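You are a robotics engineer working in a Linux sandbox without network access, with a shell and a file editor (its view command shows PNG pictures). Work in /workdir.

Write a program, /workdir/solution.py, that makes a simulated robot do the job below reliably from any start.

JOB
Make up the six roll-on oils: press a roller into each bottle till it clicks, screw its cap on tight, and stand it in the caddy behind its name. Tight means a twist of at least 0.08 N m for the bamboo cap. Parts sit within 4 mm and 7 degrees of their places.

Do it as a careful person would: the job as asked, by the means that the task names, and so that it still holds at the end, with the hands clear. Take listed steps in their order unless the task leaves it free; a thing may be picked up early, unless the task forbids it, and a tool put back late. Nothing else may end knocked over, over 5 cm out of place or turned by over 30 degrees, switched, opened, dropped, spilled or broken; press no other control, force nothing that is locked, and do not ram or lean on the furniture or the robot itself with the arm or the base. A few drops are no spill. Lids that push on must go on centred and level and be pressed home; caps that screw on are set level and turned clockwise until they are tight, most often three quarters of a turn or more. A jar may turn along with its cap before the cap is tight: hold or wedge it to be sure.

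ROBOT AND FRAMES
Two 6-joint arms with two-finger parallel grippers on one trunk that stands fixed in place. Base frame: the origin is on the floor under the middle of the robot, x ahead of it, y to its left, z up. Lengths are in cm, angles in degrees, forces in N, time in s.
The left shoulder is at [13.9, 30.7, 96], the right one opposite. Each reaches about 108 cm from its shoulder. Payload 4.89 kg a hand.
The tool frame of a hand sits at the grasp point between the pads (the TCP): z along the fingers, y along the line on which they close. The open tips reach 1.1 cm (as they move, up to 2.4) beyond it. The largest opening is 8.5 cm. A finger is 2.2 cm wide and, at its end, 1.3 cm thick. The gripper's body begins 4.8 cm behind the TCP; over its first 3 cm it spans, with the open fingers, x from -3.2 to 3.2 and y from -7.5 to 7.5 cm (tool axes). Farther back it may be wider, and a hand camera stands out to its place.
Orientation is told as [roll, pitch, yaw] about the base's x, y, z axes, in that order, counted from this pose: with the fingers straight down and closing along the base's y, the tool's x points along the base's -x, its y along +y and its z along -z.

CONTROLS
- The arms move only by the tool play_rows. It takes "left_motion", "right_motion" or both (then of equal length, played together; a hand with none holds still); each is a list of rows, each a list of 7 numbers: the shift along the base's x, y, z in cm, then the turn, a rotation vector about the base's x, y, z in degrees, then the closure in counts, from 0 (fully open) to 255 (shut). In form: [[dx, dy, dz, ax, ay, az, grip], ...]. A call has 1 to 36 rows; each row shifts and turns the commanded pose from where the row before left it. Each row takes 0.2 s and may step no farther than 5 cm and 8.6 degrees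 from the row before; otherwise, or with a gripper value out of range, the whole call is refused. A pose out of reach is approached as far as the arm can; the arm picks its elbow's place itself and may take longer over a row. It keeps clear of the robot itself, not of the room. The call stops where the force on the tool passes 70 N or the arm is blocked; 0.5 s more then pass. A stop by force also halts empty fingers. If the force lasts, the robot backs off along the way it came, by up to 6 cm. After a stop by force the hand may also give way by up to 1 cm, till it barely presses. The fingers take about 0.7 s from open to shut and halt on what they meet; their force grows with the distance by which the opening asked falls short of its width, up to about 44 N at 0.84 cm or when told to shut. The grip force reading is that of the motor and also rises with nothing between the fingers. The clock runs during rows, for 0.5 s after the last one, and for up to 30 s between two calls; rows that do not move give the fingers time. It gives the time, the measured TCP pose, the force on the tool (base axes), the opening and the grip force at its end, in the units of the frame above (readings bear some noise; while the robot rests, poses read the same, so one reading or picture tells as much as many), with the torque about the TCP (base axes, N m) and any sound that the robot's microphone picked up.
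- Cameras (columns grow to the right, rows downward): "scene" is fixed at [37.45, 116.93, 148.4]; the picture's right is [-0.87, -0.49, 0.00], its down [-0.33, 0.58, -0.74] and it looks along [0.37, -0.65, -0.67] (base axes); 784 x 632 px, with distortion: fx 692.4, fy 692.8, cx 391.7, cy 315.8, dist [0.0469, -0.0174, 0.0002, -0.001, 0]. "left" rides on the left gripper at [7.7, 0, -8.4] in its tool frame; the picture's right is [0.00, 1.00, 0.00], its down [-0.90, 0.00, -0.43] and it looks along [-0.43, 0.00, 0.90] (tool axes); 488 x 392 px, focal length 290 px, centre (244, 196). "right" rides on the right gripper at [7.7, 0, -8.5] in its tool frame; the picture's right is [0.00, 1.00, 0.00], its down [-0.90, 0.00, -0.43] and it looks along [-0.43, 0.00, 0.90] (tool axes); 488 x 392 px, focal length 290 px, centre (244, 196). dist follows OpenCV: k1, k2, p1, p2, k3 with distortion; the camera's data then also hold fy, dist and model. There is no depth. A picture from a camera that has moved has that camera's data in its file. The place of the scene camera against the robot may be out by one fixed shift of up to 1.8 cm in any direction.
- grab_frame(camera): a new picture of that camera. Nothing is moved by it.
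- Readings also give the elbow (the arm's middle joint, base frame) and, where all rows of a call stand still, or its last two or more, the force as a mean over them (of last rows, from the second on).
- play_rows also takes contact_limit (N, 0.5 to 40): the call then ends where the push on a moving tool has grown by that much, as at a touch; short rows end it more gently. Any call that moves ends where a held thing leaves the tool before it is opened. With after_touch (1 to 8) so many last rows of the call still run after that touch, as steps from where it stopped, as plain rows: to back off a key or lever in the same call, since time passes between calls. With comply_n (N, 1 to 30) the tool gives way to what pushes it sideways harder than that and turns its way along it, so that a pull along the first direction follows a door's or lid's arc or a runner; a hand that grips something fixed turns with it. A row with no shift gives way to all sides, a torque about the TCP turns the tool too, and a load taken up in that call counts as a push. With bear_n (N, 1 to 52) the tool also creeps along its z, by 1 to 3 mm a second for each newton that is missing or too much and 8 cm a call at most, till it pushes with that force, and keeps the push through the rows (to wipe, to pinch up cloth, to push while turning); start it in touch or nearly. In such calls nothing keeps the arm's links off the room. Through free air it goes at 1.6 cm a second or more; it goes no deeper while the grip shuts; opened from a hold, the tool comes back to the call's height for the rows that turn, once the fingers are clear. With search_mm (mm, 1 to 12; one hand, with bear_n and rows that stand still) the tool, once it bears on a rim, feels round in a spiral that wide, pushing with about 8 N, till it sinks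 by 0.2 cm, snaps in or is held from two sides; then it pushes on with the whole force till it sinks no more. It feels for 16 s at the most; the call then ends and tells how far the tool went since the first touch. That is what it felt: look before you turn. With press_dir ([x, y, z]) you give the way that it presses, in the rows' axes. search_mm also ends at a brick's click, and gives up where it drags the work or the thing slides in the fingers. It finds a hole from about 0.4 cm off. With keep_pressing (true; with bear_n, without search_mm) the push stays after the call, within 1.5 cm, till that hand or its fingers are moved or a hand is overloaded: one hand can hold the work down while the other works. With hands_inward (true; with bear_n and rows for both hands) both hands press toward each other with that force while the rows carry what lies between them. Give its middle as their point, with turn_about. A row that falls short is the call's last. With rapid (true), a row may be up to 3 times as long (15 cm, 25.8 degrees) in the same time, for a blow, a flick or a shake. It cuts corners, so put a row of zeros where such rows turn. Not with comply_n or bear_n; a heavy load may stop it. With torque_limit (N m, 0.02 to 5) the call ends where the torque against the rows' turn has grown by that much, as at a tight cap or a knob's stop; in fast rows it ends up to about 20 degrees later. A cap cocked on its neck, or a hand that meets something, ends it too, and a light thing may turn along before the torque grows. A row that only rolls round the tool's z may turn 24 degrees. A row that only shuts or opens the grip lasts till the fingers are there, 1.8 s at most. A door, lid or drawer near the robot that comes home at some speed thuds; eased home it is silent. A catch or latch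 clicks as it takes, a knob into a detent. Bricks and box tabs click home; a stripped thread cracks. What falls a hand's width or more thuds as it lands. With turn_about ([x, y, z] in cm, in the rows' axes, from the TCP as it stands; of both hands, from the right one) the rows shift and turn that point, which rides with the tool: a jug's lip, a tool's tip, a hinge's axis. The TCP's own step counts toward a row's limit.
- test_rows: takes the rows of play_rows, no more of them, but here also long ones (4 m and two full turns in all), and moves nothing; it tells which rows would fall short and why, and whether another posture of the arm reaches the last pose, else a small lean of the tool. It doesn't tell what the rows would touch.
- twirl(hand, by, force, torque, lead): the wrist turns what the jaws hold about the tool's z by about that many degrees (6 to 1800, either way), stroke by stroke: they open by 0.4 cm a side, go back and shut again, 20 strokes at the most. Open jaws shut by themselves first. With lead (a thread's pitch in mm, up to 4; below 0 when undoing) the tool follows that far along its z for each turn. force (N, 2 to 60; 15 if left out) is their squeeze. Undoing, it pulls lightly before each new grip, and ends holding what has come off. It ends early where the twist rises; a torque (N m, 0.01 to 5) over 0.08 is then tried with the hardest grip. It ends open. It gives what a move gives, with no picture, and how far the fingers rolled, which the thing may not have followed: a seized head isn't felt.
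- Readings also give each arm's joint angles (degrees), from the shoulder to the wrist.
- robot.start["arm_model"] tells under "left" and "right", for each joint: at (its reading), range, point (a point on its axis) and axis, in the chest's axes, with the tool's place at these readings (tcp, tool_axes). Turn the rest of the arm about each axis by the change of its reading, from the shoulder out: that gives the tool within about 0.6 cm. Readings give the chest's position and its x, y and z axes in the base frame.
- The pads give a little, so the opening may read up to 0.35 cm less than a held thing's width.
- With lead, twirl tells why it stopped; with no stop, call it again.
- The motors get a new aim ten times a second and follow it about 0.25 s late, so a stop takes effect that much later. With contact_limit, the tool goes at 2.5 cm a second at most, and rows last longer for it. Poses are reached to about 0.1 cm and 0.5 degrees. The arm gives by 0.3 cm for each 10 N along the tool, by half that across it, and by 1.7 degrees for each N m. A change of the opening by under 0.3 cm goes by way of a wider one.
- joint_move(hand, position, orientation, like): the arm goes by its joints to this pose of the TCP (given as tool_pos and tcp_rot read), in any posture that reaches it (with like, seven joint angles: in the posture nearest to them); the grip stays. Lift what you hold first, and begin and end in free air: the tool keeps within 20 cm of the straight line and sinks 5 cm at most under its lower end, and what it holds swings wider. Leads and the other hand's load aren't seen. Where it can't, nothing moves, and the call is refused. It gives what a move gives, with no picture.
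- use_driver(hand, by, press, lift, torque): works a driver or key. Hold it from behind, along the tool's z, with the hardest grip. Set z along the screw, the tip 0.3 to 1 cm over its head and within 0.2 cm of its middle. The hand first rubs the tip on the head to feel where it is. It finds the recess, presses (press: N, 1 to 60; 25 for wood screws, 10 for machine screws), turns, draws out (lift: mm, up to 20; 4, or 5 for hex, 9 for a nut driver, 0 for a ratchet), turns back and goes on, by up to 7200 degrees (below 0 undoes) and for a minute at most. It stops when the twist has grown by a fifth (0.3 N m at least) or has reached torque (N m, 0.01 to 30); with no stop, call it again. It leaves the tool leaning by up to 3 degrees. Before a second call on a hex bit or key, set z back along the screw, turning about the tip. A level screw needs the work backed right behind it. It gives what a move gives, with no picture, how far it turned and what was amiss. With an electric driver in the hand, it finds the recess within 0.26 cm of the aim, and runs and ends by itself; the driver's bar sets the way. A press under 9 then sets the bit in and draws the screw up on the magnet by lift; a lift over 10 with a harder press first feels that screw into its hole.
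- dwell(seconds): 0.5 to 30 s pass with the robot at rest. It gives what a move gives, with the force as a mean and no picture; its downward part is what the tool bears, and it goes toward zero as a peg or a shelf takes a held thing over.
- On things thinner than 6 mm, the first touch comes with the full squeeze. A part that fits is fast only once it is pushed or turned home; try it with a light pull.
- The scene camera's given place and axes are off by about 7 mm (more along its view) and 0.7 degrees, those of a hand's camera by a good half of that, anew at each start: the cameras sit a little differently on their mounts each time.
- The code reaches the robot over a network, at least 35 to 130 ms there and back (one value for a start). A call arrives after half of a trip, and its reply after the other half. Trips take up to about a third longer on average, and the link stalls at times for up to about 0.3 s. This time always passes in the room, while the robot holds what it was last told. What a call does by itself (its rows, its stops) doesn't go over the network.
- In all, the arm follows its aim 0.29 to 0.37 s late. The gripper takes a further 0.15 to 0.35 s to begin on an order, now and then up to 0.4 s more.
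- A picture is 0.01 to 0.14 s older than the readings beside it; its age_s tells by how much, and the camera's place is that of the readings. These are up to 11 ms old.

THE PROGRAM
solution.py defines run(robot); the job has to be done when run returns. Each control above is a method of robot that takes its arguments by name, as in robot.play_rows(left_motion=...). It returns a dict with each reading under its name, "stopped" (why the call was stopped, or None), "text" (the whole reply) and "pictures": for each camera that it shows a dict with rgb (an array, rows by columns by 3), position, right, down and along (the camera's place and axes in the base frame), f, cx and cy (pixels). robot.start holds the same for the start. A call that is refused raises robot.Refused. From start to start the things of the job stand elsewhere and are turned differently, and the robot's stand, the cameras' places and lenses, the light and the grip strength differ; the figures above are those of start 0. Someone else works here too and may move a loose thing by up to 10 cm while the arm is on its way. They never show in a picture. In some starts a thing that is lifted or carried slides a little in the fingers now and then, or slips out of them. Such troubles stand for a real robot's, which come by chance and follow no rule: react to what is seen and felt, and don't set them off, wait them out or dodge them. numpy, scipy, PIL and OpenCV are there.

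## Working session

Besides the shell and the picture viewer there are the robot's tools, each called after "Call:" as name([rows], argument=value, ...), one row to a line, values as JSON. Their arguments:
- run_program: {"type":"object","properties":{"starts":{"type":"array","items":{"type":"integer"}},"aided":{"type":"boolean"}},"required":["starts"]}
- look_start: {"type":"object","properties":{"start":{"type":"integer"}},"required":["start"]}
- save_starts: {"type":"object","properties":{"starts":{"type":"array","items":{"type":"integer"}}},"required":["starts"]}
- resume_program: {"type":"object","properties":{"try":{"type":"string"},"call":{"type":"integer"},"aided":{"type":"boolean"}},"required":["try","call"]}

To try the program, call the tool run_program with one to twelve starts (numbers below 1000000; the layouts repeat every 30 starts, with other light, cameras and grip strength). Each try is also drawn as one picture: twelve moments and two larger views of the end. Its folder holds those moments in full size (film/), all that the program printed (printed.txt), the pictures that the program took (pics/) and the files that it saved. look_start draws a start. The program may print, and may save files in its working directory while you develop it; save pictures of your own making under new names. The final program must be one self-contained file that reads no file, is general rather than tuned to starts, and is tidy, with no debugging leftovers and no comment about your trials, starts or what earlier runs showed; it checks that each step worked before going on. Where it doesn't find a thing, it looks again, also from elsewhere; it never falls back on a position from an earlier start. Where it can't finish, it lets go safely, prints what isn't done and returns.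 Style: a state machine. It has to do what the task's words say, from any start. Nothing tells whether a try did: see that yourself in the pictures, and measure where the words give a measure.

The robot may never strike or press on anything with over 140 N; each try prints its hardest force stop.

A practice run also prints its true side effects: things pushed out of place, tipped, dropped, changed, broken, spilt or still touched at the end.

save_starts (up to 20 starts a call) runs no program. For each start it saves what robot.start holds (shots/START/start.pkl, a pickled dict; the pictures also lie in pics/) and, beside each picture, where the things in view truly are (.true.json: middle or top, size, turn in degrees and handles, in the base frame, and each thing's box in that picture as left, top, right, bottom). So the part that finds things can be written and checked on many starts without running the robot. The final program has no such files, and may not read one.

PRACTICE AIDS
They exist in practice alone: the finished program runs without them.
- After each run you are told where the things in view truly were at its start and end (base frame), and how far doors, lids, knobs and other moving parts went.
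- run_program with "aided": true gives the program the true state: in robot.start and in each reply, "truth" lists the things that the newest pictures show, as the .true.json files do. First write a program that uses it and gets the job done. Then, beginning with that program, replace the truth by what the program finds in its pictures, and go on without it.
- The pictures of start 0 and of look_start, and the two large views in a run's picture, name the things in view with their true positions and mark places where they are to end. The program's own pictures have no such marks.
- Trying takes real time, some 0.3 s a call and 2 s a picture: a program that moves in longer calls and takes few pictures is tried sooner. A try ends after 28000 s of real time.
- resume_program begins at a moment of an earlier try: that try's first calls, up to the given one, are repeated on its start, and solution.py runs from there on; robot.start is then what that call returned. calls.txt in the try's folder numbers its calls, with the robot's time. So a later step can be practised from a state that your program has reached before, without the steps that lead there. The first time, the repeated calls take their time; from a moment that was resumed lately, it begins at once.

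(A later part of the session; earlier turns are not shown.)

```bash
cd /workdir; cat src/e_job.py
```

```text
# --------------------------------------------------------------------------------------------- job

State = Enum("State", "PREPARE SURVEY GAUGE CHOOSE INSPECT MAKE_ROOM NUDGE TIDY CLAMP PRESS_ROLLER SEAT_CAP "
                      "SCREW_CAP STOW RECOVER FINISH")
Stage = IntEnum("Stage", "BARE ROLLER_IN CAP_ON TIGHT")

# Where the camera is aimed in a survey, and the yaw of the hand. The turned views serve its calibration.
SURVEY = ([(72, y, 0) for y in range(8, 99, 18)] + [(90, y, 0) for y in range(100, 11, -22)]
          + [(90, 42, -90), (90, 60, 90), (88, 52, 150)])
MAX_SEARCHES, MAX_MISHAPS, MAX_STEPS = 3, 30, 400

# A cap needs 0.08 N m. It has to bear well more than that, under a squeeze that slips before the thread strips.
SURE_TORQUE, CAP_SQUEEZE, LEAST_GRIP = 0.13, 2.0, 19.0
CAP_OPENING, CAP_PITCH, STROKE, LEAST_TURN = 3.6, 0.3, 295.0, 400.0


class Job:
    """The states of the job. Each does one step, checks it and gives the next state."""

    def __init__(self, robot):
        self.hand, self.vise, self.scene = Hand(robot, "left"), Vise(robot), Scene()
        self.mount = np.zeros(6)
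        self.stages = dict.fromkeys(OILS, Stage.BARE)
        self.spot = None  # where the next bottle is to stand in the vise
        self.target = self.purpose = None  # the part to fetch next, and the state that it is wanted for
        self.searches = self.mishaps = 0
        self.setbacks = []  # the places at which a step has failed
        self.checked = False  # whether a survey has seen the caddy since the last oil went in

    # Looking and moving

    def room(self, level=None, without=None):
        """The room as the left hand finds it now."""
        things = [thing for thing in self.scene.things() if thing is not without]
        points = np.vstack([self.scene.obstacles(things), self.vise.surface()])
        return Room(self.scene.table if level is None else level, points)

    def travel(self, goal):
        least_x = self.scene.edge + EDGE_MARGIN if self.hand.load else -np.inf
        self.hand.follow(self.room().route(self.hand.pose, goal, self.hand.boxes(), least_x))

    def look(self, target, yaw, distance):
        self.travel(self.room().viewpoint(target, yaw, distance, self.hand.boxes()))
        if not self.hand.load:
            self.hand.set_jaws(WIDE_OPEN)
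        return self.hand.photograph()

    def views(self, shots):
        return [View(*shot, self.mount, self.scene.table) for shot in shots]

    def detect(self, views, area):
        """Bring the list of parts up to date, and note which bottles have a cap on."""
        scene = self.scene
        scene.parts = [part for part in scene.parts if not is_absent(part, views)]
        scene.detect(views, area, any(self.stages[colour] > Stage.BARE for colour in self.loose_colours()))
        for part in scene.parts:
            if part.kind == "bottle":
                self.stages[part.colour] = min(self.stages[part.colour], Stage.ROLLER_IN)
            elif part.kind == "oil" and self.stages[part.colour] == Stage.ROLLER_IN:
                self.stages[part.colour] = Stage.CAP_ON

    def grasp_for(self, part):
        return self.room(part.floor, part).grasp(part)

    def close_on(self, part, grasp):
        if grasp is None:
            raise Mishap(f"there is no room to take a {part.kind}")
        self.travel(grasp.pose)
        self.hand.set_jaws(grasp.opening)
        self.hand.approach(grasp.pose)
        self.hand.squeeze(part.kind)

    def lift(self, part):
        """Take up the part in the fingers. Near the table's edge it stays low till a fall would end on the table."""
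        self.hand.take_up(part)
        start = self.hand.pose.shifted(Z)

        def worth(pose):
            inland = self.scene.inland[self.scene.cell(pose.position)]
            return min(inland, EDGE_MARGIN) - apart(pose.position, start.position) / 5

        end = max(self.room().slides(start, self.hand.boxes()), key=worth)
        if end is not start and self.hand.follow([start, end], 0.5, contact_limit=3):
            raise Mishap(f"the {part.kind} drags")

    def pick_target(self):
        self.close_on(self.target, self.grasp_for(self.target))
        self.scene.parts.remove(self.target)
        self.lift(self.target)

    def bring(self, spots, tilt=0, yaws=YAWS, onto=None):
        """Carry the load to above the best of these spots. Gives the pose in which it would rest there."""
        goal = self.room(without=onto).placing(self.hand.load, spots, tilt, yaws)
        if goal is None:
            raise Mishap(f"there is no room to set a {self.hand.load.kind} down")
        self.travel(goal)
        return goal

    def set_down(self, goal):
        """Lower the load onto the table and let go. Gives the part as it is left."""
        if self.hand.feel_down(goal, MAX_SLIDE + 0.4) > MAX_SLIDE:
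            self.setbacks.append(goal.position)
            raise Mishap(f"something is under the {self.hand.load.kind}")
        part = self.hand.let_go()
        if part.tilt < 10:
            return standing(part.kind, np.r_[part.at(0)[:2], self.scene.table], part.colour)
        return replace(part, floor=self.scene.table)

    def open_spots(self):
        """Places well within the table and the left hand's reach; those near it with space around them first."""
        spots = self.scene.plane(0)[::12, ::12][self.scene.inland[::12, ::12] > EDGE_MARGIN]
        spots = spots[apart(spots, ARM_BASE) < 82]
        space = KDTree(np.vstack([self.room().points, *self.setbacks])[:, :2]).query(spots[:, :2])[0]
        order = np.argsort(apart(spots, self.hand.pose.position) / 25 - np.minimum(space, 9))
        return spots[order[space[order] >= min(6.0, space.max())][:40]]

    def put_aside(self):
        """Set the load down in the open, upright if the grip allows it."""
        goal = self.bring(self.open_spots(), resting_tilts(self.hand.load.axis)[0])
        self.scene.parts.append(self.set_down(goal))

    # Deciding

    def loose_colours(self):
        return [colour for colour in OILS if colour not in self.scene.stowed]

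    def failures(self, part):
        return sum(part.distance(place) < 1.5 for place in self.setbacks)

    def loose(self, *kinds):
        """The loose parts of these kinds; the nearest to the caddy first, since it fills up around them."""
        parts = [part for part in self.scene.parts if part.kind in kinds]
        return sorted(parts, key=lambda part: (self.failures(part), self.scene.caddy.distance(part.middle)))

    def parts_are_missing(self):
        stages = [self.stages[colour] for colour in self.loose_colours()]
        return (len(self.loose("bottle", "oil")) < len(stages) - bool(self.scene.work)
                or len(self.loose("roller")) < sum(stage < Stage.ROLLER_IN for stage in stages)
                or len(self.loose("cap")) < sum(stage < Stage.CAP_ON for stage in stages))

    def can_finish(self, bottle):
        stage = self.stages[bottle.colour]
        return (stage >= Stage.ROLLER_IN or self.loose("roller")) and (stage >= Stage.CAP_ON or self.loose("cap"))

    def gets_walled_in(self, part):
        """Whether a full caddy would bar the way to a part."""
        if self.scene.caddy.distance(part.middle) > 12:
            return False
        full = self.scene.obstacles([self.scene.in_hole(colour) for colour in OILS])
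        return Room(part.floor, full).grasp(part) is None

    def find_spot(self, bottle):
        """Choose the freest place along the table's edge for the vise. Gives the parts that are in its way."""
        scene, boxes = self.scene, hand_boxes(self.vise.OPENING)
        rooms = {part: Room(scene.table, part.surface()) for part in scene.parts if part is not bottle}

        def gaps(spot):
            return {part: min(room.gap(self.vise.grip_pose(spot), boxes, 6.0), part.distance(spot) - 3.5)
                    for part, room in rooms.items()}

        columns = [scene.cell(np.array([0, y]))[1] for y in self.vise.SPAN]
        spots = [scene.plane(0)[np.argmax(scene.inland[:, column] > self.vise.INSET), column] for column in columns]
        spots = [spot for spot in spots if scene.inland[scene.cell(spot)] > self.vise.INSET]
        self.spot = max(spots, key=lambda spot: min(gaps(spot).values(), default=0)
                        - abs(spot[1] - self.vise.SPAN.mean()) / 10)
        return [part for part, gap in gaps(self.spot).items() if gap < 0.8]

    def fetch(self, parts, purpose):
        """Go on with the first of these parts that the hand can get at, or else with the very first."""
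        self.target, self.purpose = next(filter(self.grasp_for, parts), parts[0]), purpose
        return State.INSPECT

    # States

    def prepare(self):
        self.vise.unfold()
        return State.SURVEY

    def survey(self):
        """Look over the whole table; each further search does so from other places."""
        scene, (shift, twist) = self.scene, ((0, 0), (9, 50), (-5, -50))[self.searches % 3]
        shots = [self.look(np.array([x, y + shift, scene.table]), yaw or twist, 32) for x, y, yaw in SURVEY]
        if scene.caddy is None:
            self.mount, features = calibrate([picture for picture, _ in shots])
            scene.find_table(features)
            scene.find_card(features)
        views = self.views(shots)
        self.searches += 1
        if not scene.find_fixtures(views):
            return State.SURVEY if self.searches < MAX_SEARCHES else State.FINISH
        scene.stowed = [colour for colour in OILS
                        if self.stages[colour] == Stage.TIGHT and shows_cap(scene.in_hole(colour), views)]
        self.checked = True
        self.detect(views, True)
        return State.CHOOSE if scene.gauged else State.GAUGE

    def gauge(self):
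        """Touch the table. What the pictures had its height wrong by is how far the camera sits out along the tool."""
        spot = self.open_spots()[0]
        goal = Pose(spot + Z * tip_reach(0), attitude(arm_bearing(spot), 0))
        self.travel(goal)
        self.hand.set_jaws(0)
        rise = self.hand.feel_down(goal, 1.5)
        self.scene.shift_up(rise)
        self.mount[:3] -= rise * np.array([0.0, CAMERA_AXIS[0], CAMERA_AXIS[2]])
        self.scene.gauged = rise > -0.8
        return State.CHOOSE if self.scene.gauged else State.GAUGE

    def choose(self):
        if not self.loose_colours():
            return State.FINISH if self.checked else State.SURVEY
        if self.parts_are_missing() and self.searches < MAX_SEARCHES:
            return State.SURVEY
        return self.choose_for_work() if self.scene.work else self.choose_bottle()

    def choose_for_work(self):
        stage = self.stages[self.scene.work.colour]
        if not self.can_finish(self.scene.work):
            raise Mishap("a roller or a cap is missing")
        if stage == Stage.BARE:
            return self.fetch(self.loose("roller"), State.PRESS_ROLLER)
        if stage == Stage.ROLLER_IN:
            return self.fetch(self.loose("cap"), State.SEAT_CAP)
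        return State.SCREW_CAP if stage == Stage.CAP_ON else State.STOW

    def choose_bottle(self):
        """With the vise empty: first put the table in order, then go on with the most advanced bottle."""
        bottles = sorted(filter(self.can_finish, self.loose("bottle", "oil")),
                         key=lambda bottle: (self.failures(bottle) // 2, -self.stages[bottle.colour]))
        if not bottles:
            return State.FINISH
        parts = [part for part in self.scene.parts if self.failures(part) < 2]
        if fallen := [part for part in parts if not part.upright]:
            return self.fetch(fallen, State.CHOOSE)
        if hemmed := [part for part in parts if self.gets_walled_in(part) and self.grasp_for(part)]:
            return self.fetch(hemmed, State.TIDY)
        self.fetch(bottles, State.CLAMP)
        in_the_way = self.find_spot(self.target)
        return self.fetch(in_the_way, State.TIDY) if in_the_way else State.INSPECT

    def inspect(self):
        """Look at the target closely from three sides, and at what is around it."""
        part, scene = self.target, self.scene
        straight = arm_bearing(part.middle)
        way = 1 if arm_posture(self.hand.pose)[1] < 0 else -1
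        views = self.views([self.look(part.middle, straight + way * yaw, 22) for yaw in (-110, 0, 110)])
        scene.parts.remove(part)
        self.detect(views, apart(scene.grid, part.middle) < 12)
        self.target = next((found for found in scene.parts
                            if found.kind == part.kind and part.distance(found.middle) < 1.5), None)
        if self.target is None:
            self.searches = 0
            return State.CHOOSE
        if self.grasp_for(self.target) is None:
            return State.MAKE_ROOM
        return self.purpose if self.target.upright else State.TIDY

    def make_room(self):
        """The fingers can't get round the target. Move a neighbour aside, if that can help."""
        part, scene = self.target, self.scene
        fixed = scene.obstacles([thing for thing in scene.things() if thing not in scene.parts])
        near = [other for other in scene.parts if other is not part and part.distance(other.middle) < 8]
        if Room(part.floor, fixed).grasp(part) and any(map(self.grasp_for, near)):
            return self.fetch(sorted(near, key=lambda other: part.distance(other.middle)), State.TIDY)
        return State.NUDGE

    def nudge(self):
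        """Roll the target a little way from what it lies against, or nearer to the arm."""
        nudging = self.room(self.target.floor, self.target).nudging(self.target)
        if nudging is None:
            raise Mishap(f"the hand can't get at the {self.target.kind}")
        start, stroke = nudging
        self.travel(start)
        self.hand.set_jaws(0)
        if abs(self.hand.feel_down(start, 1.2, force=2)) > 0.7:
            raise Mishap(f"the fingertips didn't find the {self.target.kind}")
        self.hand.play([np.r_[stroke / 10, 0, 0, 0]] * 10 + [STILL] * 2, bear_n=2, press_dir=[0, 0, -1])
        self.purpose = State.CHOOSE
        return State.INSPECT

    def tidy(self):
        """Move a part that has fallen or is badly placed into the open."""
        self.pick_target()
        self.put_aside()
        return State.CHOOSE

    def clamp(self):
        """Stand a bottle in the vise. The two hands close across each other, which tells its place both ways."""
        self.vise.stand_by(self.spot)
        self.pick_target()
        self.scene.work = self.set_down(self.bring([self.spot], yaws=self.vise.CROSS_YAWS))
        self.travel(self.hand.pose.shifted(Z * 12))
        self.scene.work = self.vise.clamp(self.scene.work)
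        return State.CHOOSE

    def press_roller(self):
        hand, bottle = self.hand, self.scene.work
        self.pick_target()
        goal = self.bring([bottle.at(ROLLER_SEAT)], onto=bottle)
        hand.clicked = False
        hand.feel_down(goal, 1.5, force=8)
        if not hand.clicked:
            hand.feel_round(5, 10)
        if not hand.clicked:
            raise Mishap("the roller didn't click in")
        self.stages[bottle.colour] = Stage.ROLLER_IN
        self.scene.work = standing("oil", bottle.at(0), bottle.colour)
        hand.let_go()
        return State.CHOOSE

    def seat_cap(self):
        """Set a cap over the roller and onto the neck."""
        hand, bottle = self.hand, self.scene.work
        self.pick_target()
        goal = self.bring([bottle.at(CAP_SEAT)], onto=bottle)
        if not hand.insert([goal] * 2, 2.6, 0.7, 6):
            raise Mishap("the cap doesn't go onto the neck")
        self.stages[bottle.colour] = Stage.CAP_ON
        hand.let_go()
        return State.CHOOSE

    def screw_cap(self):
        """Turn the cap stroke by stroke, centred on the bottle, till it has gone down its thread and is tight."""
        hand, cap = self.hand, cap_on(self.scene.work, CAP_SEAT)
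        first_yaw = arm_bearing(cap.middle) + STROKE / 2
        start = grasp_pose(cap, first_yaw, 0)
        self.travel(start)
        hand.set_jaws(CAP_OPENING)
        hand.approach(start)
        turned = twist = 0.0
        for _ in range(6):
            hand.settle(start.shifted(-Z * min(turned / 360 * CAP_PITCH, 0.6)))
            hand.squeeze("cap", CAP_SQUEEZE)
            if hand.read("gripper_force") < LEAST_GRIP:
                hand.squeeze("cap")
            if hand.spin(-STROKE, bear_n=4, torque_limit=SURE_TORQUE):
                hand.play([np.r_[0, 0, 0, 0, 0, -2.5]] * 10 + [STILL] * 3)
                twist = hand.read("wrist_torque")[2]
            stroke = first_yaw - unwound_angles(hand.pose)[2]
            turned, sunk = turned + stroke, start.position[2] - hand.pose.position[2]
            hand.set_jaws(CAP_OPENING)
            if twist > SURE_TORQUE:
                break
            hand.spin(stroke)
        NOTE("screw", turned, twist, sunk)
        if twist < SURE_TORQUE or turned < LEAST_TURN or sunk < 0.3:
            self.take_cap_off()
            raise Mishap("the cap didn't take its thread")
        self.stages[self.scene.work.colour] = Stage.TIGHT
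        return State.CHOOSE

    def take_cap_off(self):
        hand = self.hand
        for _ in range(3):
            hand.set_jaws(CAP_OPENING)
            hand.spin(arm_bearing(self.scene.work.middle) - STROKE / 2 - unwound_angles(hand.pose)[2])
            hand.squeeze("cap")
            hand.spin(STROKE, bear_n=2)
        hand.take_up(cap_on(self.scene.work, CAP_SEAT))
        self.stages[self.scene.work.colour] = Stage.ROLLER_IN

    def stow(self):
        """Take the oil at the lean that its hole asks for, and stand it in the caddy."""
        hand, scene, oil = self.hand, self.scene, self.scene.work
        at_hole = self.grasp_for(scene.in_hole(oil.colour))
        if at_hole is None:
            raise Mishap("there is no room at the caddy")
        self.vise.release()
        grasps = self.room(without=oil).grasps(oil, self.vise.CROSS_YAWS, [at_hole.lean])
        self.close_on(oil, best_of(grasps))
        self.scene.work = None
        self.lift(oil)
        name = scene.caddy.place(slot(oil.colour) * 0.6, NAME_ROW)
        shots = [self.look(name, arm_bearing(name), 24)]
        yaw = self.bring([scene.in_hole(oil.colour).at(0)]).angles[2]
        caddy, fit = fit_caddy(scene.caddy, self.views(shots + [hand.photograph()]), 0)
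        NOTE("caddy", caddy, fit, scene.caddy)
        if fit < FAIR_FIT["caddy"] or apart(caddy.top, scene.caddy.top) > 1:
            raise Mishap("the caddy isn't where it was")
        scene.caddy = caddy
        goal = resting_pose(hand.load, scene.in_hole(oil.colour).at(0), yaw, 0)
        goals = [goal] + [goal.shifted(0.45 * heading(yaw + way)) for way in (0, 180, 60, 240, 120, 300)]
        if not hand.insert(goals, HOLE_DEPTH + MAX_SLIDE, HOLE_DEPTH - 0.6, 2):
            raise Mishap("the oil doesn't go into its hole")
        hand.let_go()
        scene.stowed.append(oil.colour)
        self.checked = False
        return State.CHOOSE

    def clear_hands(self):
        """Put down what the left hand carries, raise it and take the vise away."""
        if self.hand.load:
            self.put_aside()
        self.hand.set_jaws(max(self.hand.opening, min(self.hand.opening + 1.0, 4.0)))
        self.travel(self.hand.pose.shifted(Z * max(0.0, self.scene.table + 18 - self.hand.pose.position[2])))
        self.vise.release()
        self.scene.work = None

    def recover(self):
        """Get both hands free and begin again from what a new survey shows."""
        self.mishaps += 1
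        if self.mishaps > MAX_MISHAPS:
            return State.FINISH
        if self.target:
            self.setbacks.append(self.target.middle)
        self.clear_hands()
        self.scene.parts, self.searches, self.target = [], 0, None
        return State.SURVEY

    def finish(self):
        try:
            self.clear_hands()
            self.travel(Pose(np.array([self.scene.edge, 55.0, self.scene.table + 30]), DOWN))
        except (Mishap, self.hand.robot.Refused) as trouble:
            print(f"The hands aren't clear: {trouble}.")
        left_to_do = ("roller, cap and caddy", "cap and caddy", "tightening and caddy", "caddy")
        for colour in self.loose_colours():
            print(f"Not done for the {colour} oil: {left_to_do[self.stages[colour] - 1]}.")
        print(f"{len(self.scene.stowed)} of {len(OILS)} oils are made up and stand in the caddy.")


def run(robot):
    job, state = Job(robot), State.PREPARE
    for _ in range(MAX_STEPS):
        try:
            state = getattr(job, state.name.lower())()
        except (Mishap, robot.Refused) as trouble:
            print(f"{state.name}: {trouble}.")
            state = State.RECOVER
        if state is State.FINISH:
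            break
    job.finish()
```

```bash
cd /workdir; cat src/b_vision.py
```

```text
# ------------------------------------------------------------------------------------------ vision

# Mean and spread of red over green, green over blue and lightness: log ratios, counted from the table's.
COLOURS = {
    "table": ((0.0, 0.0, -0.1), (0.04, 0.04, 0.3)),
    "white": ((0.115, 0.115, -0.1), (0.05, 0.05, 0.45)),
    "wood": ((0.3, 0.56, -0.4), (0.07, 0.13, 0.6)),
    "walnut": ((0.48, 0.38, -0.9), (0.08, 0.08, 0.35)),
    "glass": ((0.23, 0.07, -1.5), (0.3, 0.18, 0.55)),
    "red": ((1.2, 0.18, -0.6), (0.25, 0.15, 0.5)),
    "orange": ((0.7, 1.0, -0.4), (0.14, 0.35, 0.6)),
    "yellow": ((0.3, 1.45, -0.4), (0.1, 0.33, 0.6)),
    "green": ((-0.5, 0.72, -0.6), (0.2, 0.2, 0.6)),
    "blue": ((-0.35, -0.55, -0.6), (0.16, 0.18, 0.6)),
    "purple": ((0.52, -0.62, -0.4), (0.18, 0.18, 0.6)),
}

# How well an outline must fit to be believed, and how well an upright one must for no other pose to be tried.
FAIR_FIT = {"roller": 0.45, "cap": 0.4, "bottle": 0.26, "oil": 0.28, "caddy": 0.4}
SURE_FIT = {"roller": 0.76, "cap": 0.68, "bottle": 0.52, "oil": 0.55}


def camera_pose(picture, mount):
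    """Place and axes of the hand camera, set right by the error of its mount."""
    u, _, v = np.linalg.svd(np.array([picture["right"], picture["down"], picture["along"]]).T)
    axes = u @ v
    return picture["position"] + axes @ mount[:3], axes @ Rotation.from_rotvec(mount[3:], degrees=True).as_matrix()


def camera_rays(picture, pixels):
    flat = (pixels + 0.5 - [picture["cx"], picture["cy"]]) / picture["f"]
    return np.concatenate([flat, np.ones_like(flat[..., :1])], -1)


def calibrate(pictures):
    """The mount error that makes matched features agree, and the places of these features."""
    sift, features = cv2.SIFT_create(contrastThreshold=0.02), []
    for picture in pictures:
        grey = cv2.cvtColor(picture["rgb"], cv2.COLOR_RGB2GRAY)
        clear = np.full(grey.shape, 255, np.uint8)
        clear[235:, :160] = clear[235:, 328:] = clear[370:] = 0
        keys, descriptors = sift.detectAndCompute(grey, clear)
        if len(keys) > 1:
            features.append((picture, camera_rays(picture, np.array([key.pt for key in keys]) - 0.25), descriptors))
    pairs = [(i, j, features[i][1][best.queryIdx], features[j][1][best.trainIdx])
             for i, j in combinations(range(len(features)), 2)
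             for best, second in cv2.BFMatcher().knnMatch(features[i][2], features[j][2], k=2)
             if best.distance < 0.75 * second.distance]
    first, second, ray_a, ray_b = map(np.array, zip(*pairs))

    def triangulate(mount):
        eyes, axes = map(np.array, zip(*[camera_pose(feature[0], mount) for feature in features]))
        a, b = np.einsum("nij,nj->ni", axes[first], ray_a), np.einsum("nij,nj->ni", axes[second], ray_b)
        base = eyes[second] - eyes[first]
        line_a = np.einsum("nij,ni->nj", axes[first], np.cross(base, b))
        line_b = np.einsum("nij,ni->nj", axes[second], np.cross(base, a))
        miss = (line_a * ray_a).sum(1) / np.sqrt((line_a ** 2 + line_b ** 2)[:, :2].sum(1)) * pictures[0]["f"]
        normal = np.cross(a, b)
        depth = (np.cross(base, b) * normal).sum(1) / ((normal ** 2).sum(1) + 1e-12)
        return miss, depth, eyes[first] + depth[:, None] * a

    mount = np.zeros(6)
    miss, depth, _ = triangulate(mount)
    sound = (np.abs(miss) < 12) & (depth > 8) & (depth < 150)
    for scale in (3.0, 1.0, 0.4):
        mount = least_squares(lambda m: np.r_[triangulate(m)[0][sound], m / 2], mount,
                              loss="cauchy", f_scale=scale).x
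    miss, _, points = triangulate(mount)
    return mount, points[sound & (np.abs(miss) < 1)]


def in_work_area(points):
    x, y = points[..., 0], points[..., 1]
    return (x > WORK_AREA[0]) & (x < WORK_AREA[1]) & (y > WORK_AREA[2]) & (y < WORK_AREA[3])


class View:
    """A picture of the hand camera as one map for each colour; NaN where the given shapes hide the scene."""

    def __init__(self, picture, shapes, mount, table):
        self.eye, self.axes = camera_pose(picture, mount)
        self.focal, self.centre = picture["f"], np.array([picture["cx"], picture["cy"]]) - 0.5
        height, width = picture["rgb"].shape[:2]
        hidden = np.zeros((height, width), np.uint8)
        for shape in shapes:
            cv2.fillConvexPoly(hidden, cv2.convexHull(self.project(shape).astype(np.int32)), 1)
        hidden = cv2.dilate(hidden, np.ones((7, 7))) > 0
        rays = camera_rays(picture, np.stack(np.meshgrid(np.arange(width), np.arange(height)), -1)) @ self.axes.T
        ground = self.eye + rays * (table - self.eye[2]) / np.minimum(rays[..., 2:], -1e-3)
        tint = self.tint(picture["rgb"], in_work_area(ground) & ~hidden)
        cost = np.array([(((tint - mean) / spread) ** 2 + 2 * np.log(spread)).sum(-1)
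                         for mean, spread in np.float32(list(COLOURS.values()))])
        cost[0, picture["rgb"].min(-1) > 245] = np.inf  # glare is never the table
        share = np.exp((cost.min(0) - cost) / 2)
        share /= share.sum(0)
        maps = dict(zip(COLOURS, share))
        wood = cv2.dilate(maps["wood"], cv2.getStructuringElement(cv2.MORPH_CROSS, (3, 3)))
        maps["cap"] = np.maximum(wood, ndimage.binary_erosion(ndimage.binary_fill_holes(wood > 0.5)))
        maps["roller"] = maps["white"]
        maps["oil"] = 1 - maps["table"]
        maps["bottle"] = maps["oil"] - maps["wood"] / 2
        maps["dark"] = sum(maps[name] for name in OILS + ("glass", "walnut"))
        self.maps = {name: np.where(hidden, np.nan, values) for name, values in maps.items()}

    @staticmethod
    def tint(rgb, area):
        """The colour of each pixel against that of the table nearby, which is the bluest large surface."""
        red, green, blue = np.log(cv2.GaussianBlur(rgb.astype(np.float32), (0, 0), 0.7) + 6).transpose(2, 0, 1)
        values = np.dstack([red - green, green - blue, (red + green + blue) / 3])
        sample = values[area if area.any() else ~area]
        sample = sample[sample[:, 2] > np.median(sample[:, 2]) - 0.5]
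        warmth = sample[:, 0] + sample[:, 1]
        table = np.median(sample[np.abs(warmth - np.percentile(warmth, 25)) < 0.1], 0)
        for limit, reach in ((0.1, 5), (0.06, 2)):
            tint = values - table
            bare = area & (np.abs(tint[..., :2]).max(-1) < limit) & (tint[..., 2] > -0.5)
            sums = np.dstack([values, np.ones_like(red)]) * bare[..., None]
            sums = cv2.resize(sums, None, fx=0.125, fy=0.125, interpolation=cv2.INTER_AREA)
            sums = cv2.resize(cv2.GaussianBlur(sums, (0, 0), reach), red.shape[::-1])
            table = (sums[..., :3] + 0.01 * table) / (sums[..., 3:] + 0.01)
        return values - table

    def project(self, points):
        local = (points - self.eye) @ self.axes
        return local[..., :2] / np.maximum(local[..., 2:], 0.1) * self.focal + self.centre

    def sample(self, name, points):
        pixels = np.moveaxis(self.project(points)[..., ::-1], -1, 0)
        return ndimage.map_coordinates(self.maps[name], pixels, order=1, cval=np.nan)

    def sees(self, part):
        return np.isfinite(self.sample("table", part.surface())).mean() > 0.9

    def outline(self, pieces, name, blur):
        """How well the outline of these pieces follows the edge of a colour, from -1 to 1."""
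        shapes = [self.project(piece) for piece in pieces]
        sigma = blur * self.focal / np.linalg.norm(pieces[0][0] - self.eye)
        every = np.vstack(shapes)
        low = np.maximum(every.min(0) - 2.5 * sigma, 0).astype(int)
        high = np.maximum(every.max(0) + 2.5 * sigma + 2, 0).astype(int)
        patch = self.maps[name][low[1]:high[1], low[0]:high[0]]
        if not patch.size:
            return 0.0
        mask = np.zeros((2 * patch.shape[0], 2 * patch.shape[1]), np.uint8)
        for shape in shapes:
            corners = np.round((shape - low + 0.25) * 32).astype(np.int32)
            cv2.fillConvexPoly(mask, cv2.convexHull(corners), 255, cv2.LINE_8, 4)
        mask = cv2.resize(mask, patch.shape[::-1], interpolation=cv2.INTER_AREA).astype(np.float32)
        weight = mask - cv2.GaussianBlur(mask, (0, 0), sigma)
        return np.nansum(weight * (patch - 0.5)) / (np.abs(weight).sum() / 2 + 1)


def average(values, axis=None, least=1):
    """The mean of the values that aren't NaN; zero where there are too few."""
    count = np.isfinite(values).sum(axis)
    return np.nansum(values, axis) / np.maximum(count, 1) * (count >= least)


def vote(views, name, points, least=2):
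    """The share of the views that show a colour at each point."""
    return average(np.array([view.sample(name, points) for view in views]), 0, least)


def is_absent(part, views):
    """Whether the views show the bare table where the part should hide it."""
    core = part.rings([(LENGTH[part.kind] * share, 0.3) for share in (0.35, 0.5, 0.65)], 6)
    return average(np.array([view.sample("table", core) for view in views]), least=12) > 0.4


def shows_cap(oil, views):
    return vote(views, "cap", oil.rings([(LENGTH["oil"] - 1.2, 0.4)], 6), 1).mean() > 0.5


def outline_score(part, views, blur):
    pieces = part.pieces()
    outlines = [(pieces, part.kind)] + [(pieces[1:], "cap")] * (part.kind == "oil")
    return np.mean([view.outline(*outline, blur) for view in views for outline in outlines])


def fit_part(part, views, steps, levels, blur=0.25):
    """Shift and turn a part (steps in x, y, z, bearing and tilt) till its outline fits the views best."""
    def posed(pose):
        return replace(part, middle=pose[:3], axis=turn(Z, pose[3]) @ turn(Y, pose[4]) @ Z)

    start = [*part.middle, bearing(part.axis), part.tilt]
    pose, fit = climb(lambda pose: outline_score(posed(pose), views, blur), start, steps, levels)
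    return posed(pose), fit


def best_fit(fits):
    return max(fits, key=lambda fit: fit[1])


def label_colour(part, views):
    """The colour of a bottle's label, or "" where none shows."""
    heights = np.linspace(2.2, 4.8, 4)
    points = part.rings([(height, RADIUS[part.kind]) for height in heights])
    normals = (points - np.repeat(part.at(heights), len(points) // len(heights), 0)) / RADIUS[part.kind]
    facing = np.array([np.maximum(normals @ unit(view.eye - part.middle), 0) ** 2 for view in views])
    shares = {colour: np.array([view.sample(colour, points) for view in views]) for colour in OILS}
    colour = max(OILS, key=lambda name: np.nansum(shares[name] * facing))
    return colour if np.nansum(shares[colour] * facing) > 0.15 * facing[np.isfinite(shares[colour])].sum() else ""


def wooden_end_up(part, views):
    """A cap looks the same either way round but for its end faces, of which the top alone is wooden."""
    evidence = 0.0
    for view, (height, sign) in product(views, ((0, -1), (LENGTH[part.kind], 1))):
        facing = sign * part.axis @ unit(view.eye - part.at(height))
        if facing > 0.2:
            evidence += sign * facing * average(view.sample("wood", part.rings([(height, 0.4)], 8)) - 0.5)
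    return part if evidence >= 0 else replace(part, axis=-part.axis)


def fit_caddy(caddy, views, free_height):
    """Lay the six name plates onto their colours. Gives the caddy and how well they fit."""
    half_long, half_wide = np.array(NAME_SIZE) / 2
    ends, sides = lattice((-1, 1), np.linspace(-0.6, 0.6, 4)), lattice(np.linspace(-1.9, 1.9, 5), (-1, 1))
    offsets = np.linspace(-0.88, 0.88, 18)
    along, across = np.array([np.vstack([ends * [half_long + offset, 1], sides * [1, half_wide + offset]])
                              for offset in offsets]).T

    def posed(pose):
        return replace(caddy, top=pose[:3], yaw=pose[3])

    def borders(pose):
        plates = {colour: posed(pose).place(slot(colour) + along, NAME_ROW + across) for colour in OILS}
        return np.array([view.sample(colour, points) for view in views for colour, points in plates.items()])

    pose, fit = np.r_[caddy.top, caddy.yaw], 0.0
    for blur in (1.5, 0.35):
        weights = -np.sign(offsets) * np.exp(-(offsets / blur) ** 2) * np.minimum(np.abs(offsets), 0.3)
        weights /= weights[weights > 0].sum()
        seen = np.isfinite(borders(pose).sum(-1))
        pose, fit = climb(lambda p: average(borders(p)[seen] @ weights, least=30), pose,
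                          np.array([0.3, 0.3, 0.15 * free_height, 1.2]) * blur, 4)
    return posed(pose), fit


class Scene:
    """What is known of the table and the things on it."""
    CELL = 0.25

    def __init__(self):
        spans = np.arange(*WORK_AREA[:2], self.CELL), np.arange(*WORK_AREA[2:], self.CELL)
        self.grid = lattice(*spans, [0.0]).reshape(len(spans[0]), len(spans[1]), 3)
        self.table, self.edge = USUAL_TABLE_HEIGHT, WORK_AREA[0]
        self.inland = np.zeros(self.grid.shape[:2])  # how far each cell is from the table's edge
        self.card = np.zeros((0, 3))
        self.caddy = self.board = None
        self.gauged = False  # whether the table's height is known by touch
        self.parts = []  # the loose ones
        self.work = None  # the bottle in the vise
        self.stowed = []  # the colours of the oils in the caddy

    def find_table(self, features):
        """The level that holds most features is the caddy's top, with its lettering."""
        heights = features[in_work_area(features), 2]
        level = max(heights, key=lambda height: (np.abs(heights - height) < 0.3).sum())
        self.table = np.median(heights[np.abs(heights - level) < 0.5]) - CADDY_SIZE[2]

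    def find_card(self, features):
        """The face of the instruction card is the plane that holds most of the high features."""
        high = features[(features[:, 2] > self.table + 4) & (features[:, 1] > WORK_AREA[2])]
        if len(high) < 20:
            return
        terms = np.c_[high[:, 1:], np.ones(len(high))]
        triples = np.random.default_rng(0).integers(len(high), size=(200, 3))
        planes = [np.linalg.lstsq(terms[triple], high[triple, 0], rcond=None)[0] for triple in triples]
        on = max((np.abs(terms @ plane - high[:, 0]) < 0.6 for plane in planes), key=np.sum)
        plane = np.linalg.lstsq(terms[on], high[on, 0], rcond=None)[0]
        left, right = np.percentile(high[on, 1], [1, 99])
        face = lattice(np.arange(left - 5, right + 5), np.arange(self.table, self.table + 34))
        self.card = np.c_[face @ plane[:2] + plane[2], face]

    def shift_up(self, rise):
        self.table, self.card = self.table + rise, self.card + Z * rise
        for block in filter(None, (self.caddy, self.board)):
            block.top = block.top + Z * rise
        self.parts = [replace(part, middle=part.middle + Z * rise, floor=part.floor + rise) for part in self.parts]

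    def plane(self, height):
        return self.grid + Z * (self.table + height)

    def cell(self, point):
        index = np.round((point[:2] - self.grid[0, 0, :2]) / self.CELL).astype(int)
        return tuple(np.clip(index, 0, np.array(self.grid.shape[:2]) - 1))

    def largest_patch(self, votes, smooth):
        """The cells of the largest connected patch of high votes."""
        labels, count = ndimage.label(ndimage.gaussian_filter(votes, smooth / self.CELL) > 0.5)
        return labels == 1 + np.argmax(np.bincount(labels.ravel())[1:]) if count else labels > 0

    def find_board(self, views):
        votes = vote(views, "wood", self.plane(BOARD_HEIGHT), 1)
        points = self.grid[self.largest_patch(ndimage.grey_opening(votes, 15), 0.3)][:, :2]
        if len(points) * self.CELL ** 2 < 40:
            return None
        middle, sides, yaw = cv2.minAreaRect(points.astype(np.float32))
        return Block(np.array([*middle, self.table + BOARD_HEIGHT]), yaw, (*sides, BOARD_HEIGHT))

    def guess_caddy(self, views):
        """The place and yaw at which the six name plates lie best on their colours."""
        points = self.plane(CADDY_SIZE[2])[::2, ::2]
        votes = {colour: ndimage.gaussian_filter(vote(views, colour, points, 1), 2.5) for colour in OILS}

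        def match(yaw):
            caddy = Block(np.zeros(3), yaw, CADDY_SIZE)
            shifts = {colour: -caddy.place(slot(colour), NAME_ROW)[:2] / (2 * self.CELL) for colour in OILS}
            return sum(ndimage.shift(votes[colour], shifts[colour], order=1) for colour in OILS)

        yaw = max(range(0, 360, 2), key=lambda yaw: match(yaw).max())
        return Block(points.reshape(-1, 3)[match(yaw).argmax()], yaw, CADDY_SIZE)

    def find_edges(self, views):
        """Lay straight lines along the table's near and right edges."""
        bare = self.largest_patch(vote(views, "table", self.plane(0), 1), 0.3)
        rows, columns = np.indices(bare.shape)
        near = np.polyval(siegelslopes(bare.argmax(0)), columns)
        right = np.polyval(siegelslopes(bare.argmax(1)), rows)
        top = (rows >= near) & (columns >= right)
        self.inland = ndimage.distance_transform_edt(np.pad(top, 1))[1:-1, 1:-1] * self.CELL
        self.edge = self.grid[top][:, 0].min()

    def find_fixtures(self, views):
        """Find the caddy, the board and the table's edges. Tells whether the caddy was found."""
        caddy, fit = fit_caddy(self.guess_caddy(views), views, not self.gauged)
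        if fit < FAIR_FIT["caddy"]:
            return False
        self.caddy, self.table = caddy, caddy.top[2] - CADDY_SIZE[2]
        self.board = self.find_board(views)
        self.find_edges(views)
        return True

    def in_hole(self, colour):
        """An oil as it is to stand in the caddy."""
        oil = standing("oil", self.caddy.place(slot(colour), HOLE_ROW) - Z * HOLE_DEPTH, colour)
        return replace(oil, floor=self.caddy.top[2])

    def things(self):
        return self.parts + [self.in_hole(colour) for colour in self.stowed] + [self.work] * bool(self.work)

    def obstacles(self, parts):
        """Points on the fixtures and on these parts."""
        return np.vstack([self.card] + [thing.surface() for thing in (self.caddy, self.board, *parts) if thing])

    def ground(self, point):
        """The height of what a part at this place would rest on."""
        for block in (self.caddy, self.board):
            if block is not None and block.covers(point):
                return block.top[2]
        return self.table

    def peaks(self, views, kind, area):
        """The places where the views agree on the colour of a kind of part, the best first."""
        name, height, smooth = {"roller": ("roller", 1.0, 0.3), "cap": ("cap", 1.5, 0.6)}.get(kind, ("dark", 2.0, 0.6))
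        points = self.plane(height)
        for block in filter(None, (self.caddy, self.board)):
            if kind == "roller":
                points[block.covers(points), 2] += block.size[2] - 0.4
            elif kind == "cap" or block is self.caddy:
                area = area & ~block.covers(points, 0.3)
        votes = np.zeros(area.shape)
        votes[area] = vote(views, name, points[area]) - vote(views, "table", points[area])
        votes = ndimage.gaussian_filter(np.maximum(votes, 0), smooth / self.CELL)
        tops = (votes == ndimage.maximum_filter(votes, 7)) & (votes > 0.25)
        return points[tops][np.argsort(-votes[tops])]

    def fit_standing(self, kind, point, views):
        ground = self.ground(point)
        feet = [ground]
        if kind == "roller" and self.board and self.board.covers(point):
            feet.append(self.table + BOARD_HOLE_FLOOR)
        guesses = [replace(standing(kind, np.r_[point[:2], foot]), floor=ground) for foot in feet]
        rough, _ = best_fit(fit_part(part, views, (0.4, 0.4, 0, 0, 0), 2, 0.4) for part in guesses)
        return fit_part(rough, views, (0.1, 0.1, 0, 0, 0), 3)

    def fit_fallen(self, kind, point, views):
        """A part may lie on its side or lean on something; a roller may also rest on its ball and its rim."""
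        ground = self.ground(point)
        rests = [(90, RADIUS[kind])] + [(135, 0.9)] * (kind == "roller")
        shifts = np.linspace(-0.25, 0.25, 5) * LENGTH[kind]
        guesses = [Part(kind, np.r_[point[:2], ground + height] + heading(yaw) * shift,
                        turn(Z, yaw) @ turn(Y, tilt) @ Z, floor=ground)
                   for (tilt, height), yaw, shift in product(rests, range(0, 360, 15), shifts)]
        guesses.sort(key=lambda part: -outline_score(part, views[:2], 0.4))
        guesses = guesses[:4] + [replace(part, axis=part.axis * [-1, -1, 1]) for part in guesses[:2]]
        rough, _ = best_fit(fit_part(part, views, (0.3, 0.3, 0, 8, 0), 2) for part in guesses)
        lying, lying_fit = fit_part(rough, views, (0.1, 0.1, 0, 4, 0), 3)
        leaning, leaning_fit = fit_part(lying, views, (0.2, 0.2, 0.2, 4, 6), 3)
        return best_fit([(lying, lying_fit - 0.03), (leaning, leaning_fit - 0.13)])

    def best_views(self, part, views):
        """Up to four near views of a part; those with a known thing in the way are taken only to make up two."""
        views = sorted((view for view in views if view.sees(part)), key=lambda view: apart(view.eye, part.middle))
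        offsets = self.obstacles(self.things()) - part.middle
        free = []
        for view in views:
            sight = unit(view.eye - part.middle)
            ahead = offsets[offsets @ sight > 1.5]
            if np.linalg.norm(np.cross(ahead, sight), axis=1).min(initial=9) > RADIUS[part.kind]:
                free.append(view)
        return free[:4] if len(free) > 1 else (free + [view for view in views if view not in free])[:2]

    def identify(self, kinds, point, views):
        """The part of one of these kinds that the views show near a point, if they show one."""
        views = self.best_views(standing(kinds[0], np.r_[point[:2], self.ground(point)]), views)
        if len(views) < 2:
            return None
        part, fit = best_fit(self.fit_standing(kind, point, views) for kind in kinds)
        if part.kind == "roller" and fit < FAIR_FIT["roller"] - 0.1:
            return None
        if fit < SURE_FIT[part.kind]:
            part, fit = best_fit([(part, fit)] + [self.fit_fallen(kind, point, views) for kind in kinds])
        in_caddy = self.caddy.covers(part.middle, RADIUS[part.kind] - 0.5) and part.middle[2] < self.caddy.top[2]
        if fit < FAIR_FIT[part.kind] or in_caddy or is_absent(part, views):
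            return None
        if part.kind == "cap":
            return wooden_end_up(part, views)
        if part.kind == "roller":
            return part
        part.colour = label_colour(part, views)
        return part if part.colour else None

    def detect(self, views, area, any_capped):
        """Add the loose parts that the views show in an area to the known ones."""
        for kinds in (("bottle", "oil") if any_capped else ("bottle",), ("cap",), ("roller",)):
            for point in self.peaks(views, kinds[0], area & (self.inland > 1.2)):
                things = self.things()
                if any(thing.distance(point) < RADIUS[thing.kind] + 0.4 for thing in things):
                    continue
                part = self.identify(kinds, point, views)
                if part and not any(thing.overlaps(part) or thing.colour == part.colour != "" for thing in things):
                    self.parts.append(part)
```

```bash
cd /workdir; cat dry.py; cat build.sh; (time python dry3.py 0) > o0.txt 2>&1 & (cd /workdir; time python dry3.py 1) > o1.txt 2>&1; wait; cat /workdir/o0.txt /workdir/o1.txt | cut -c1-400
```

```text
from load import *
import traceback
S.NOTE=lambda *a:None
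class Fake:
    class Refused(Exception): pass
    def __init__(s):
        s.p={'left':S.Pose(np.array([50.,56,106]),S.DOWN),'right':S.Pose(np.array([56.,1,102]),S.DOWN)}; s.w={'left':8.5,'right':8.5}; s.t=0; s.bad=0; s.start=s.rep(); s.turn=0
    def rep(s,stop=None,text=''):
        d=dict(stopped=stop,text=text)
        for h in s.p: d.update({h+'_tool_pos':s.p[h].position,h+'_tcp_rot':s.p[h].angles,h+'_gripper_width':s.w[h],h+'_wrist_torque':[0,0,.3],h+'_gripper_force':30})
        return d
    def play_rows(s,**kw):
        h='left' if 'left_motion' in kw else 'right'; rows=kw[h+'_motion']; assert len(rows)<=36; stop=None
        for r in rows:
            r=np.array(r); assert np.linalg.norm(r[:3])<=5 and (np.linalg.norm(r[3:6])<=8.6 or np.abs(r[:5]).max()==0),r
            s.p[h]=S.Pose(s.p[h].position+r[:3],S.Rotation.from_rotvec(r[3:6],degrees=True).as_matrix()@s.p[h].axes); s.t+=.2
            if h=='left':
                a=S.arm_posture(s.p[h])
                if a[0]>81.4 or abs(a[1])>172: s.bad+=1; s.why=(STATE,s.p[h].position,s.p[h].angles,a[:2])
            if 'torque_limit' in kw:
                s.turn-=r[5]; s.p[h].position[2]+=r[5]/1200
                if s.turn>720: stop='torque'; s.turn=0; break
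        s.t+=.6
        w=8.5*(1-rows[-1][6]/255); s.w[h]=max(w,s.thing if h=='left' else 2.6) if w<2.1 else w
        return s.rep(stop,'heard: snap')
    def joint_move(s,hand,position,orientation,like):
        s.p[hand]=S.Pose(np.array(position),S.Rotation.from_euler('xyz',orientation,degrees=True).as_matrix()@S.DOWN); return s.rep()
    def grab_frame(s,camera): s.t+=.2; return dict(pictures={camera:None})
sq=S.Hand.squeeze
def squeeze(s,kind,opening=0): s.robot.thing=2*S.RADIUS[kind]; sq(s,kind,opening)
S.Hand.squeeze=squeeze
def feel(s,goal,start,force=3): s.follow([goal]); LEAN.append(round(S.upright_lean(goal.axes[2]))); return 0
S.Hand.feel_down=feel
_co=S.Job.close_on
def co(s,part,g):
    if g: CL.append(f"{part.kind[0]}{g.lean}/{s.room(part.floor,part).clearance(g.pose,S.hand_boxes(g.opening)):.1f}")
    _co(s,part,g)
S.Job.close_on=co
S.Job.gauge=lambda s:(setattr(s.scene,"gauged",True),S.State.CHOOSE)[1]
S.Job.views=lambda s,shots:[]
S.Job.detect=lambda s,v,a:s.scene.parts.append(s.target) if a is not True else s.scene.parts.extend(s.truth)
S.calibrate=lambda p:(np.zeros(6),None); S.shows_cap=lambda *a:True; S.fit_caddy=lambda c,v,f:(c,1)
for d in DIRS[int(sys.argv[1])::2]:
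    sc=pickle.load(open(d+'/scene.pkl','rb')); r=Fake(); j=S.Job(r); j.truth=sc.parts; LEAN=[]; CL=[]
    def ff(v,j=j,sc=sc):
        for k in ('table','edge','inland','card','caddy','board'): setattr(j.scene,k,getattr(sc,k))
        return True
    j.scene.find_table=j.scene.find_card=lambda f:None; j.scene.find_fixtures=ff; j.parts_are_missing=lambda:False
    st=S.State.PREPARE; seq=[]; t0=time.time(); spots=[]
    while st is not S.State.FINISH and len(seq)<200:
        STATE=st.name
        if st is S.State.TIDY: print('  tidy',j.target.kind,j.target.middle,round(j.target.tilt),j.purpose)
        if st is S.State.CLAMP: spots.append(j.spot[:2].round().tolist())
        try: was=st; st=getattr(j,st.name.lower())(); seq.append(st)
        except S.Mishap as e: print('  MISHAP',st,e); break
        if st is S.State.NUDGE: print('  nudge',j.target); break
        if was is S.State.SURVEY: j.truth=[]
    print(d,len(seq),'sim',round(r.t),'cpu',round(time.time()-t0),'bad',r.bad,r.bad and r.why,LEAN[3::4],[c for c in CL if float(c.split('/')[1])<1],spots[0],spots[-1])
#!/bin/bash
# build.sh dev [extra.py] | final
cd /workdir
if [ "$1" = final ]; then cat src/[a-y]_*.py | grep -v '^ *NOTE(' > solution.py; else cat src/[a-y]_*.py src/z_dev.py $2 > solution.py; fi
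python -m py_compile solution.py && wc -l solution.py
runs/007_start1 cap 90 [71.55 44.62 75.34] [-0.13 -0.99  0.  ] okTT 2 0 5
runs/007_start3 bottle 90 [70.29 47.63 75.27] [ 1.   -0.02  0.  ] there is no room to set a bottle down(Part(kind='bottle', middle=array([0.3 , 0.  , 1.75]), axis=array([-0.98,  0.  ,  0.17]), colour='blue', floor=-inf), array([ -0., -10.,  -1.]), [-90, -135], np.float64(99.99999999999999)) 0 0 1
runs/007_start3 roller 90 [81.18 95.71 74.72] [-0.77  0.64  0.  ] there is no room to set a roller down(Part(kind='roller', middle=array([-0.01,  0.  ,  2.52]), axis=array([ 0.82, -0.  , -0.57]), colour='', floor=-inf), array([  0.  , -35.  , -39.99]), [0, 90], np.float64(-54.99999999999998)) 0 0 0
runs/007_start3 roller 135 [73.61 52.36 74.87] [-0.26  0.66 -0.71] there is no room to set a roller down(Part(kind='roller', middle=array([-0.01,  0.  ,  2.52]), axis=array([ 0.82,  0.  , -0.57]), colour='', floor=-inf), array([  0., -35.,  60.]), [0, 90], np.float64(-55.000000000000014)) 1 0 1
runs/007_start5 roller 90 [67.64 58.85 74.86] [-1.  0.  0.] there is no room to set a roller down(Part(kind='roller', middle=array([-0.01,  0.  ,  2.52]), axis=array([ 0.82, -0.  , -0.57]), colour='', floor=-inf), array([ -0., -35.,   0.]), [0, 90], np.float64(-55.00000000000002)) 1 0 2
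runs/009_start7 oil 90 [78.95 41.27 75.22] [-0.86  0.51  0.  ] okT 2 0 2
runs/009_start7 roller 90 [89.87 82.83 74.67] [ 0.65 -0.76  0.  ] oknnn 2 0 2
runs/009_start9 bottle 90 [69.36 56.83 75.39] [0.92 0.4  0.  ] there is no room to set a bottle down(Part(kind='bottle', middle=array([ 0.3, -0. ,  1.8]), axis=array([-1.,  0., -0.]), colour='blue', floor=-inf), array([ 0.  ,  0.  , 23.79]), [-90, -135], np.float64(90.0)) 0 0 1
runs/009_start13 oil 90 [76.83 60.34 75.33] [-0.4   0.92  0.  ] okT 2 0 3
runs/009_start13 roller 135 [82.95 75.77 74.93] [-0.62 -0.33 -0.71] okn 2 0 2
runs/009_start15 cap 90 [75.   31.87 75.28] [ 0.14 -0.99  0.  ] okT 1 0 2
runs/009_start15 roller 90 [66.72 72.56 74.73] [ 0.7  -0.71  0.  ] okn 2 0 2
Counter({('ok', 2): 18, ('ok', 1): 10, ('okT', 2): 2, ('okn', 2): 2, ('okTT', 2): 1, ("there is no room to set a bottle down(Part(kind='bottle', middle=array([0.3 , 0.  , 1.75]), axis=array([-0.98,  0.  ,  0.17]), colour='blue', floor=-inf), array([ -0., -10.,  -1.]), [-90, -135], np.float64(99.99999999999999))", 0): 1, ("there is no room to set a roller down(Part(kind='roller', middle=array([-0.0

real	1m8.594s
user	1m7.503s
sys	0m0.188s
runs/007_start2 bottle 90 [70.28 64.75 75.36] [-0.33  0.94  0.  ] there is no room to set a bottle down(Part(kind='bottle', middle=array([-0.25,  0.  ,  1.98]), axis=array([ 0.82, -0.  , -0.57]), colour='blue', floor=-inf), array([ -0.  , -35.  , -70.85]), [0, 90], np.float64(-54.99999999999999)) 0 0 1
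runs/007_start4 bottle 90 [72.36 38.99 75.17] [-0.97 -0.26  0.  ] okT 1 0 2
runs/007_start4 roller 90 [78.8  55.89 74.62] [0.97 0.25 0.  ] okTT 2 0 3
runs/007_start6 roller 90 [72.57 65.62 74.74] [ 0.61 -0.79  0.  ] okT 2 0 2
runs/007_start6 roller 90 [67.98 63.12 74.74] [-0.99  0.11  0.  ] okT 1 0 1
runs/009_start8 cap 90 [73.27 38.5  75.23] [-0.73  0.68  0.  ] okT 2 0 3
runs/009_start10 roller 90 [87.8  85.38 74.91] [ 0.26 -0.97  0.  ] oknnn 2 0 3
runs/009_start14 roller 135 [89.48 82.76 74.94] [-0.45  0.55 -0.71] okn 2 0 2
runs/009_start14 roller 135 [66.58 59.45 74.94] [ 0.7   0.07 -0.71] ok 3 0 2
runs/009_start16 roller 135 [90.19 79.51 75.  ] [ 0.41 -0.57 -0.71] oknnn 3 0 2
runs/009_start16 bottle 90 [78.64 46.23 75.4 ] [-0.69  0.72  0.  ] okT 2 0 2
runs/009_start16 oil 90 [75.16 60.46 75.4 ] [0.89 0.46 0.  ] okTT 2 0 3
Counter({('ok', 2): 20, ('ok', 1): 8, ('okT', 2): 3, ('okT', 1): 2, ('okTT', 2): 2, ("there is no room to set a bottle down(Part(kind='bottle', middle=array([-0.25,  0.  ,  1.98]), axis=array([ 0.82, -0.  , -0.57]), colour='blue', floor=-inf), array([ -0.  , -35.  , -70.85]), [0, 90], np.float64(-54.99999999999999))", 0): 1, ('oknnn', 2): 1, ('okn', 2): 1, ('ok', 3): 1, ('oknnn', 3): 1})

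real	1m6.667s
user	1m6.189s
sys	0m0.184s
```

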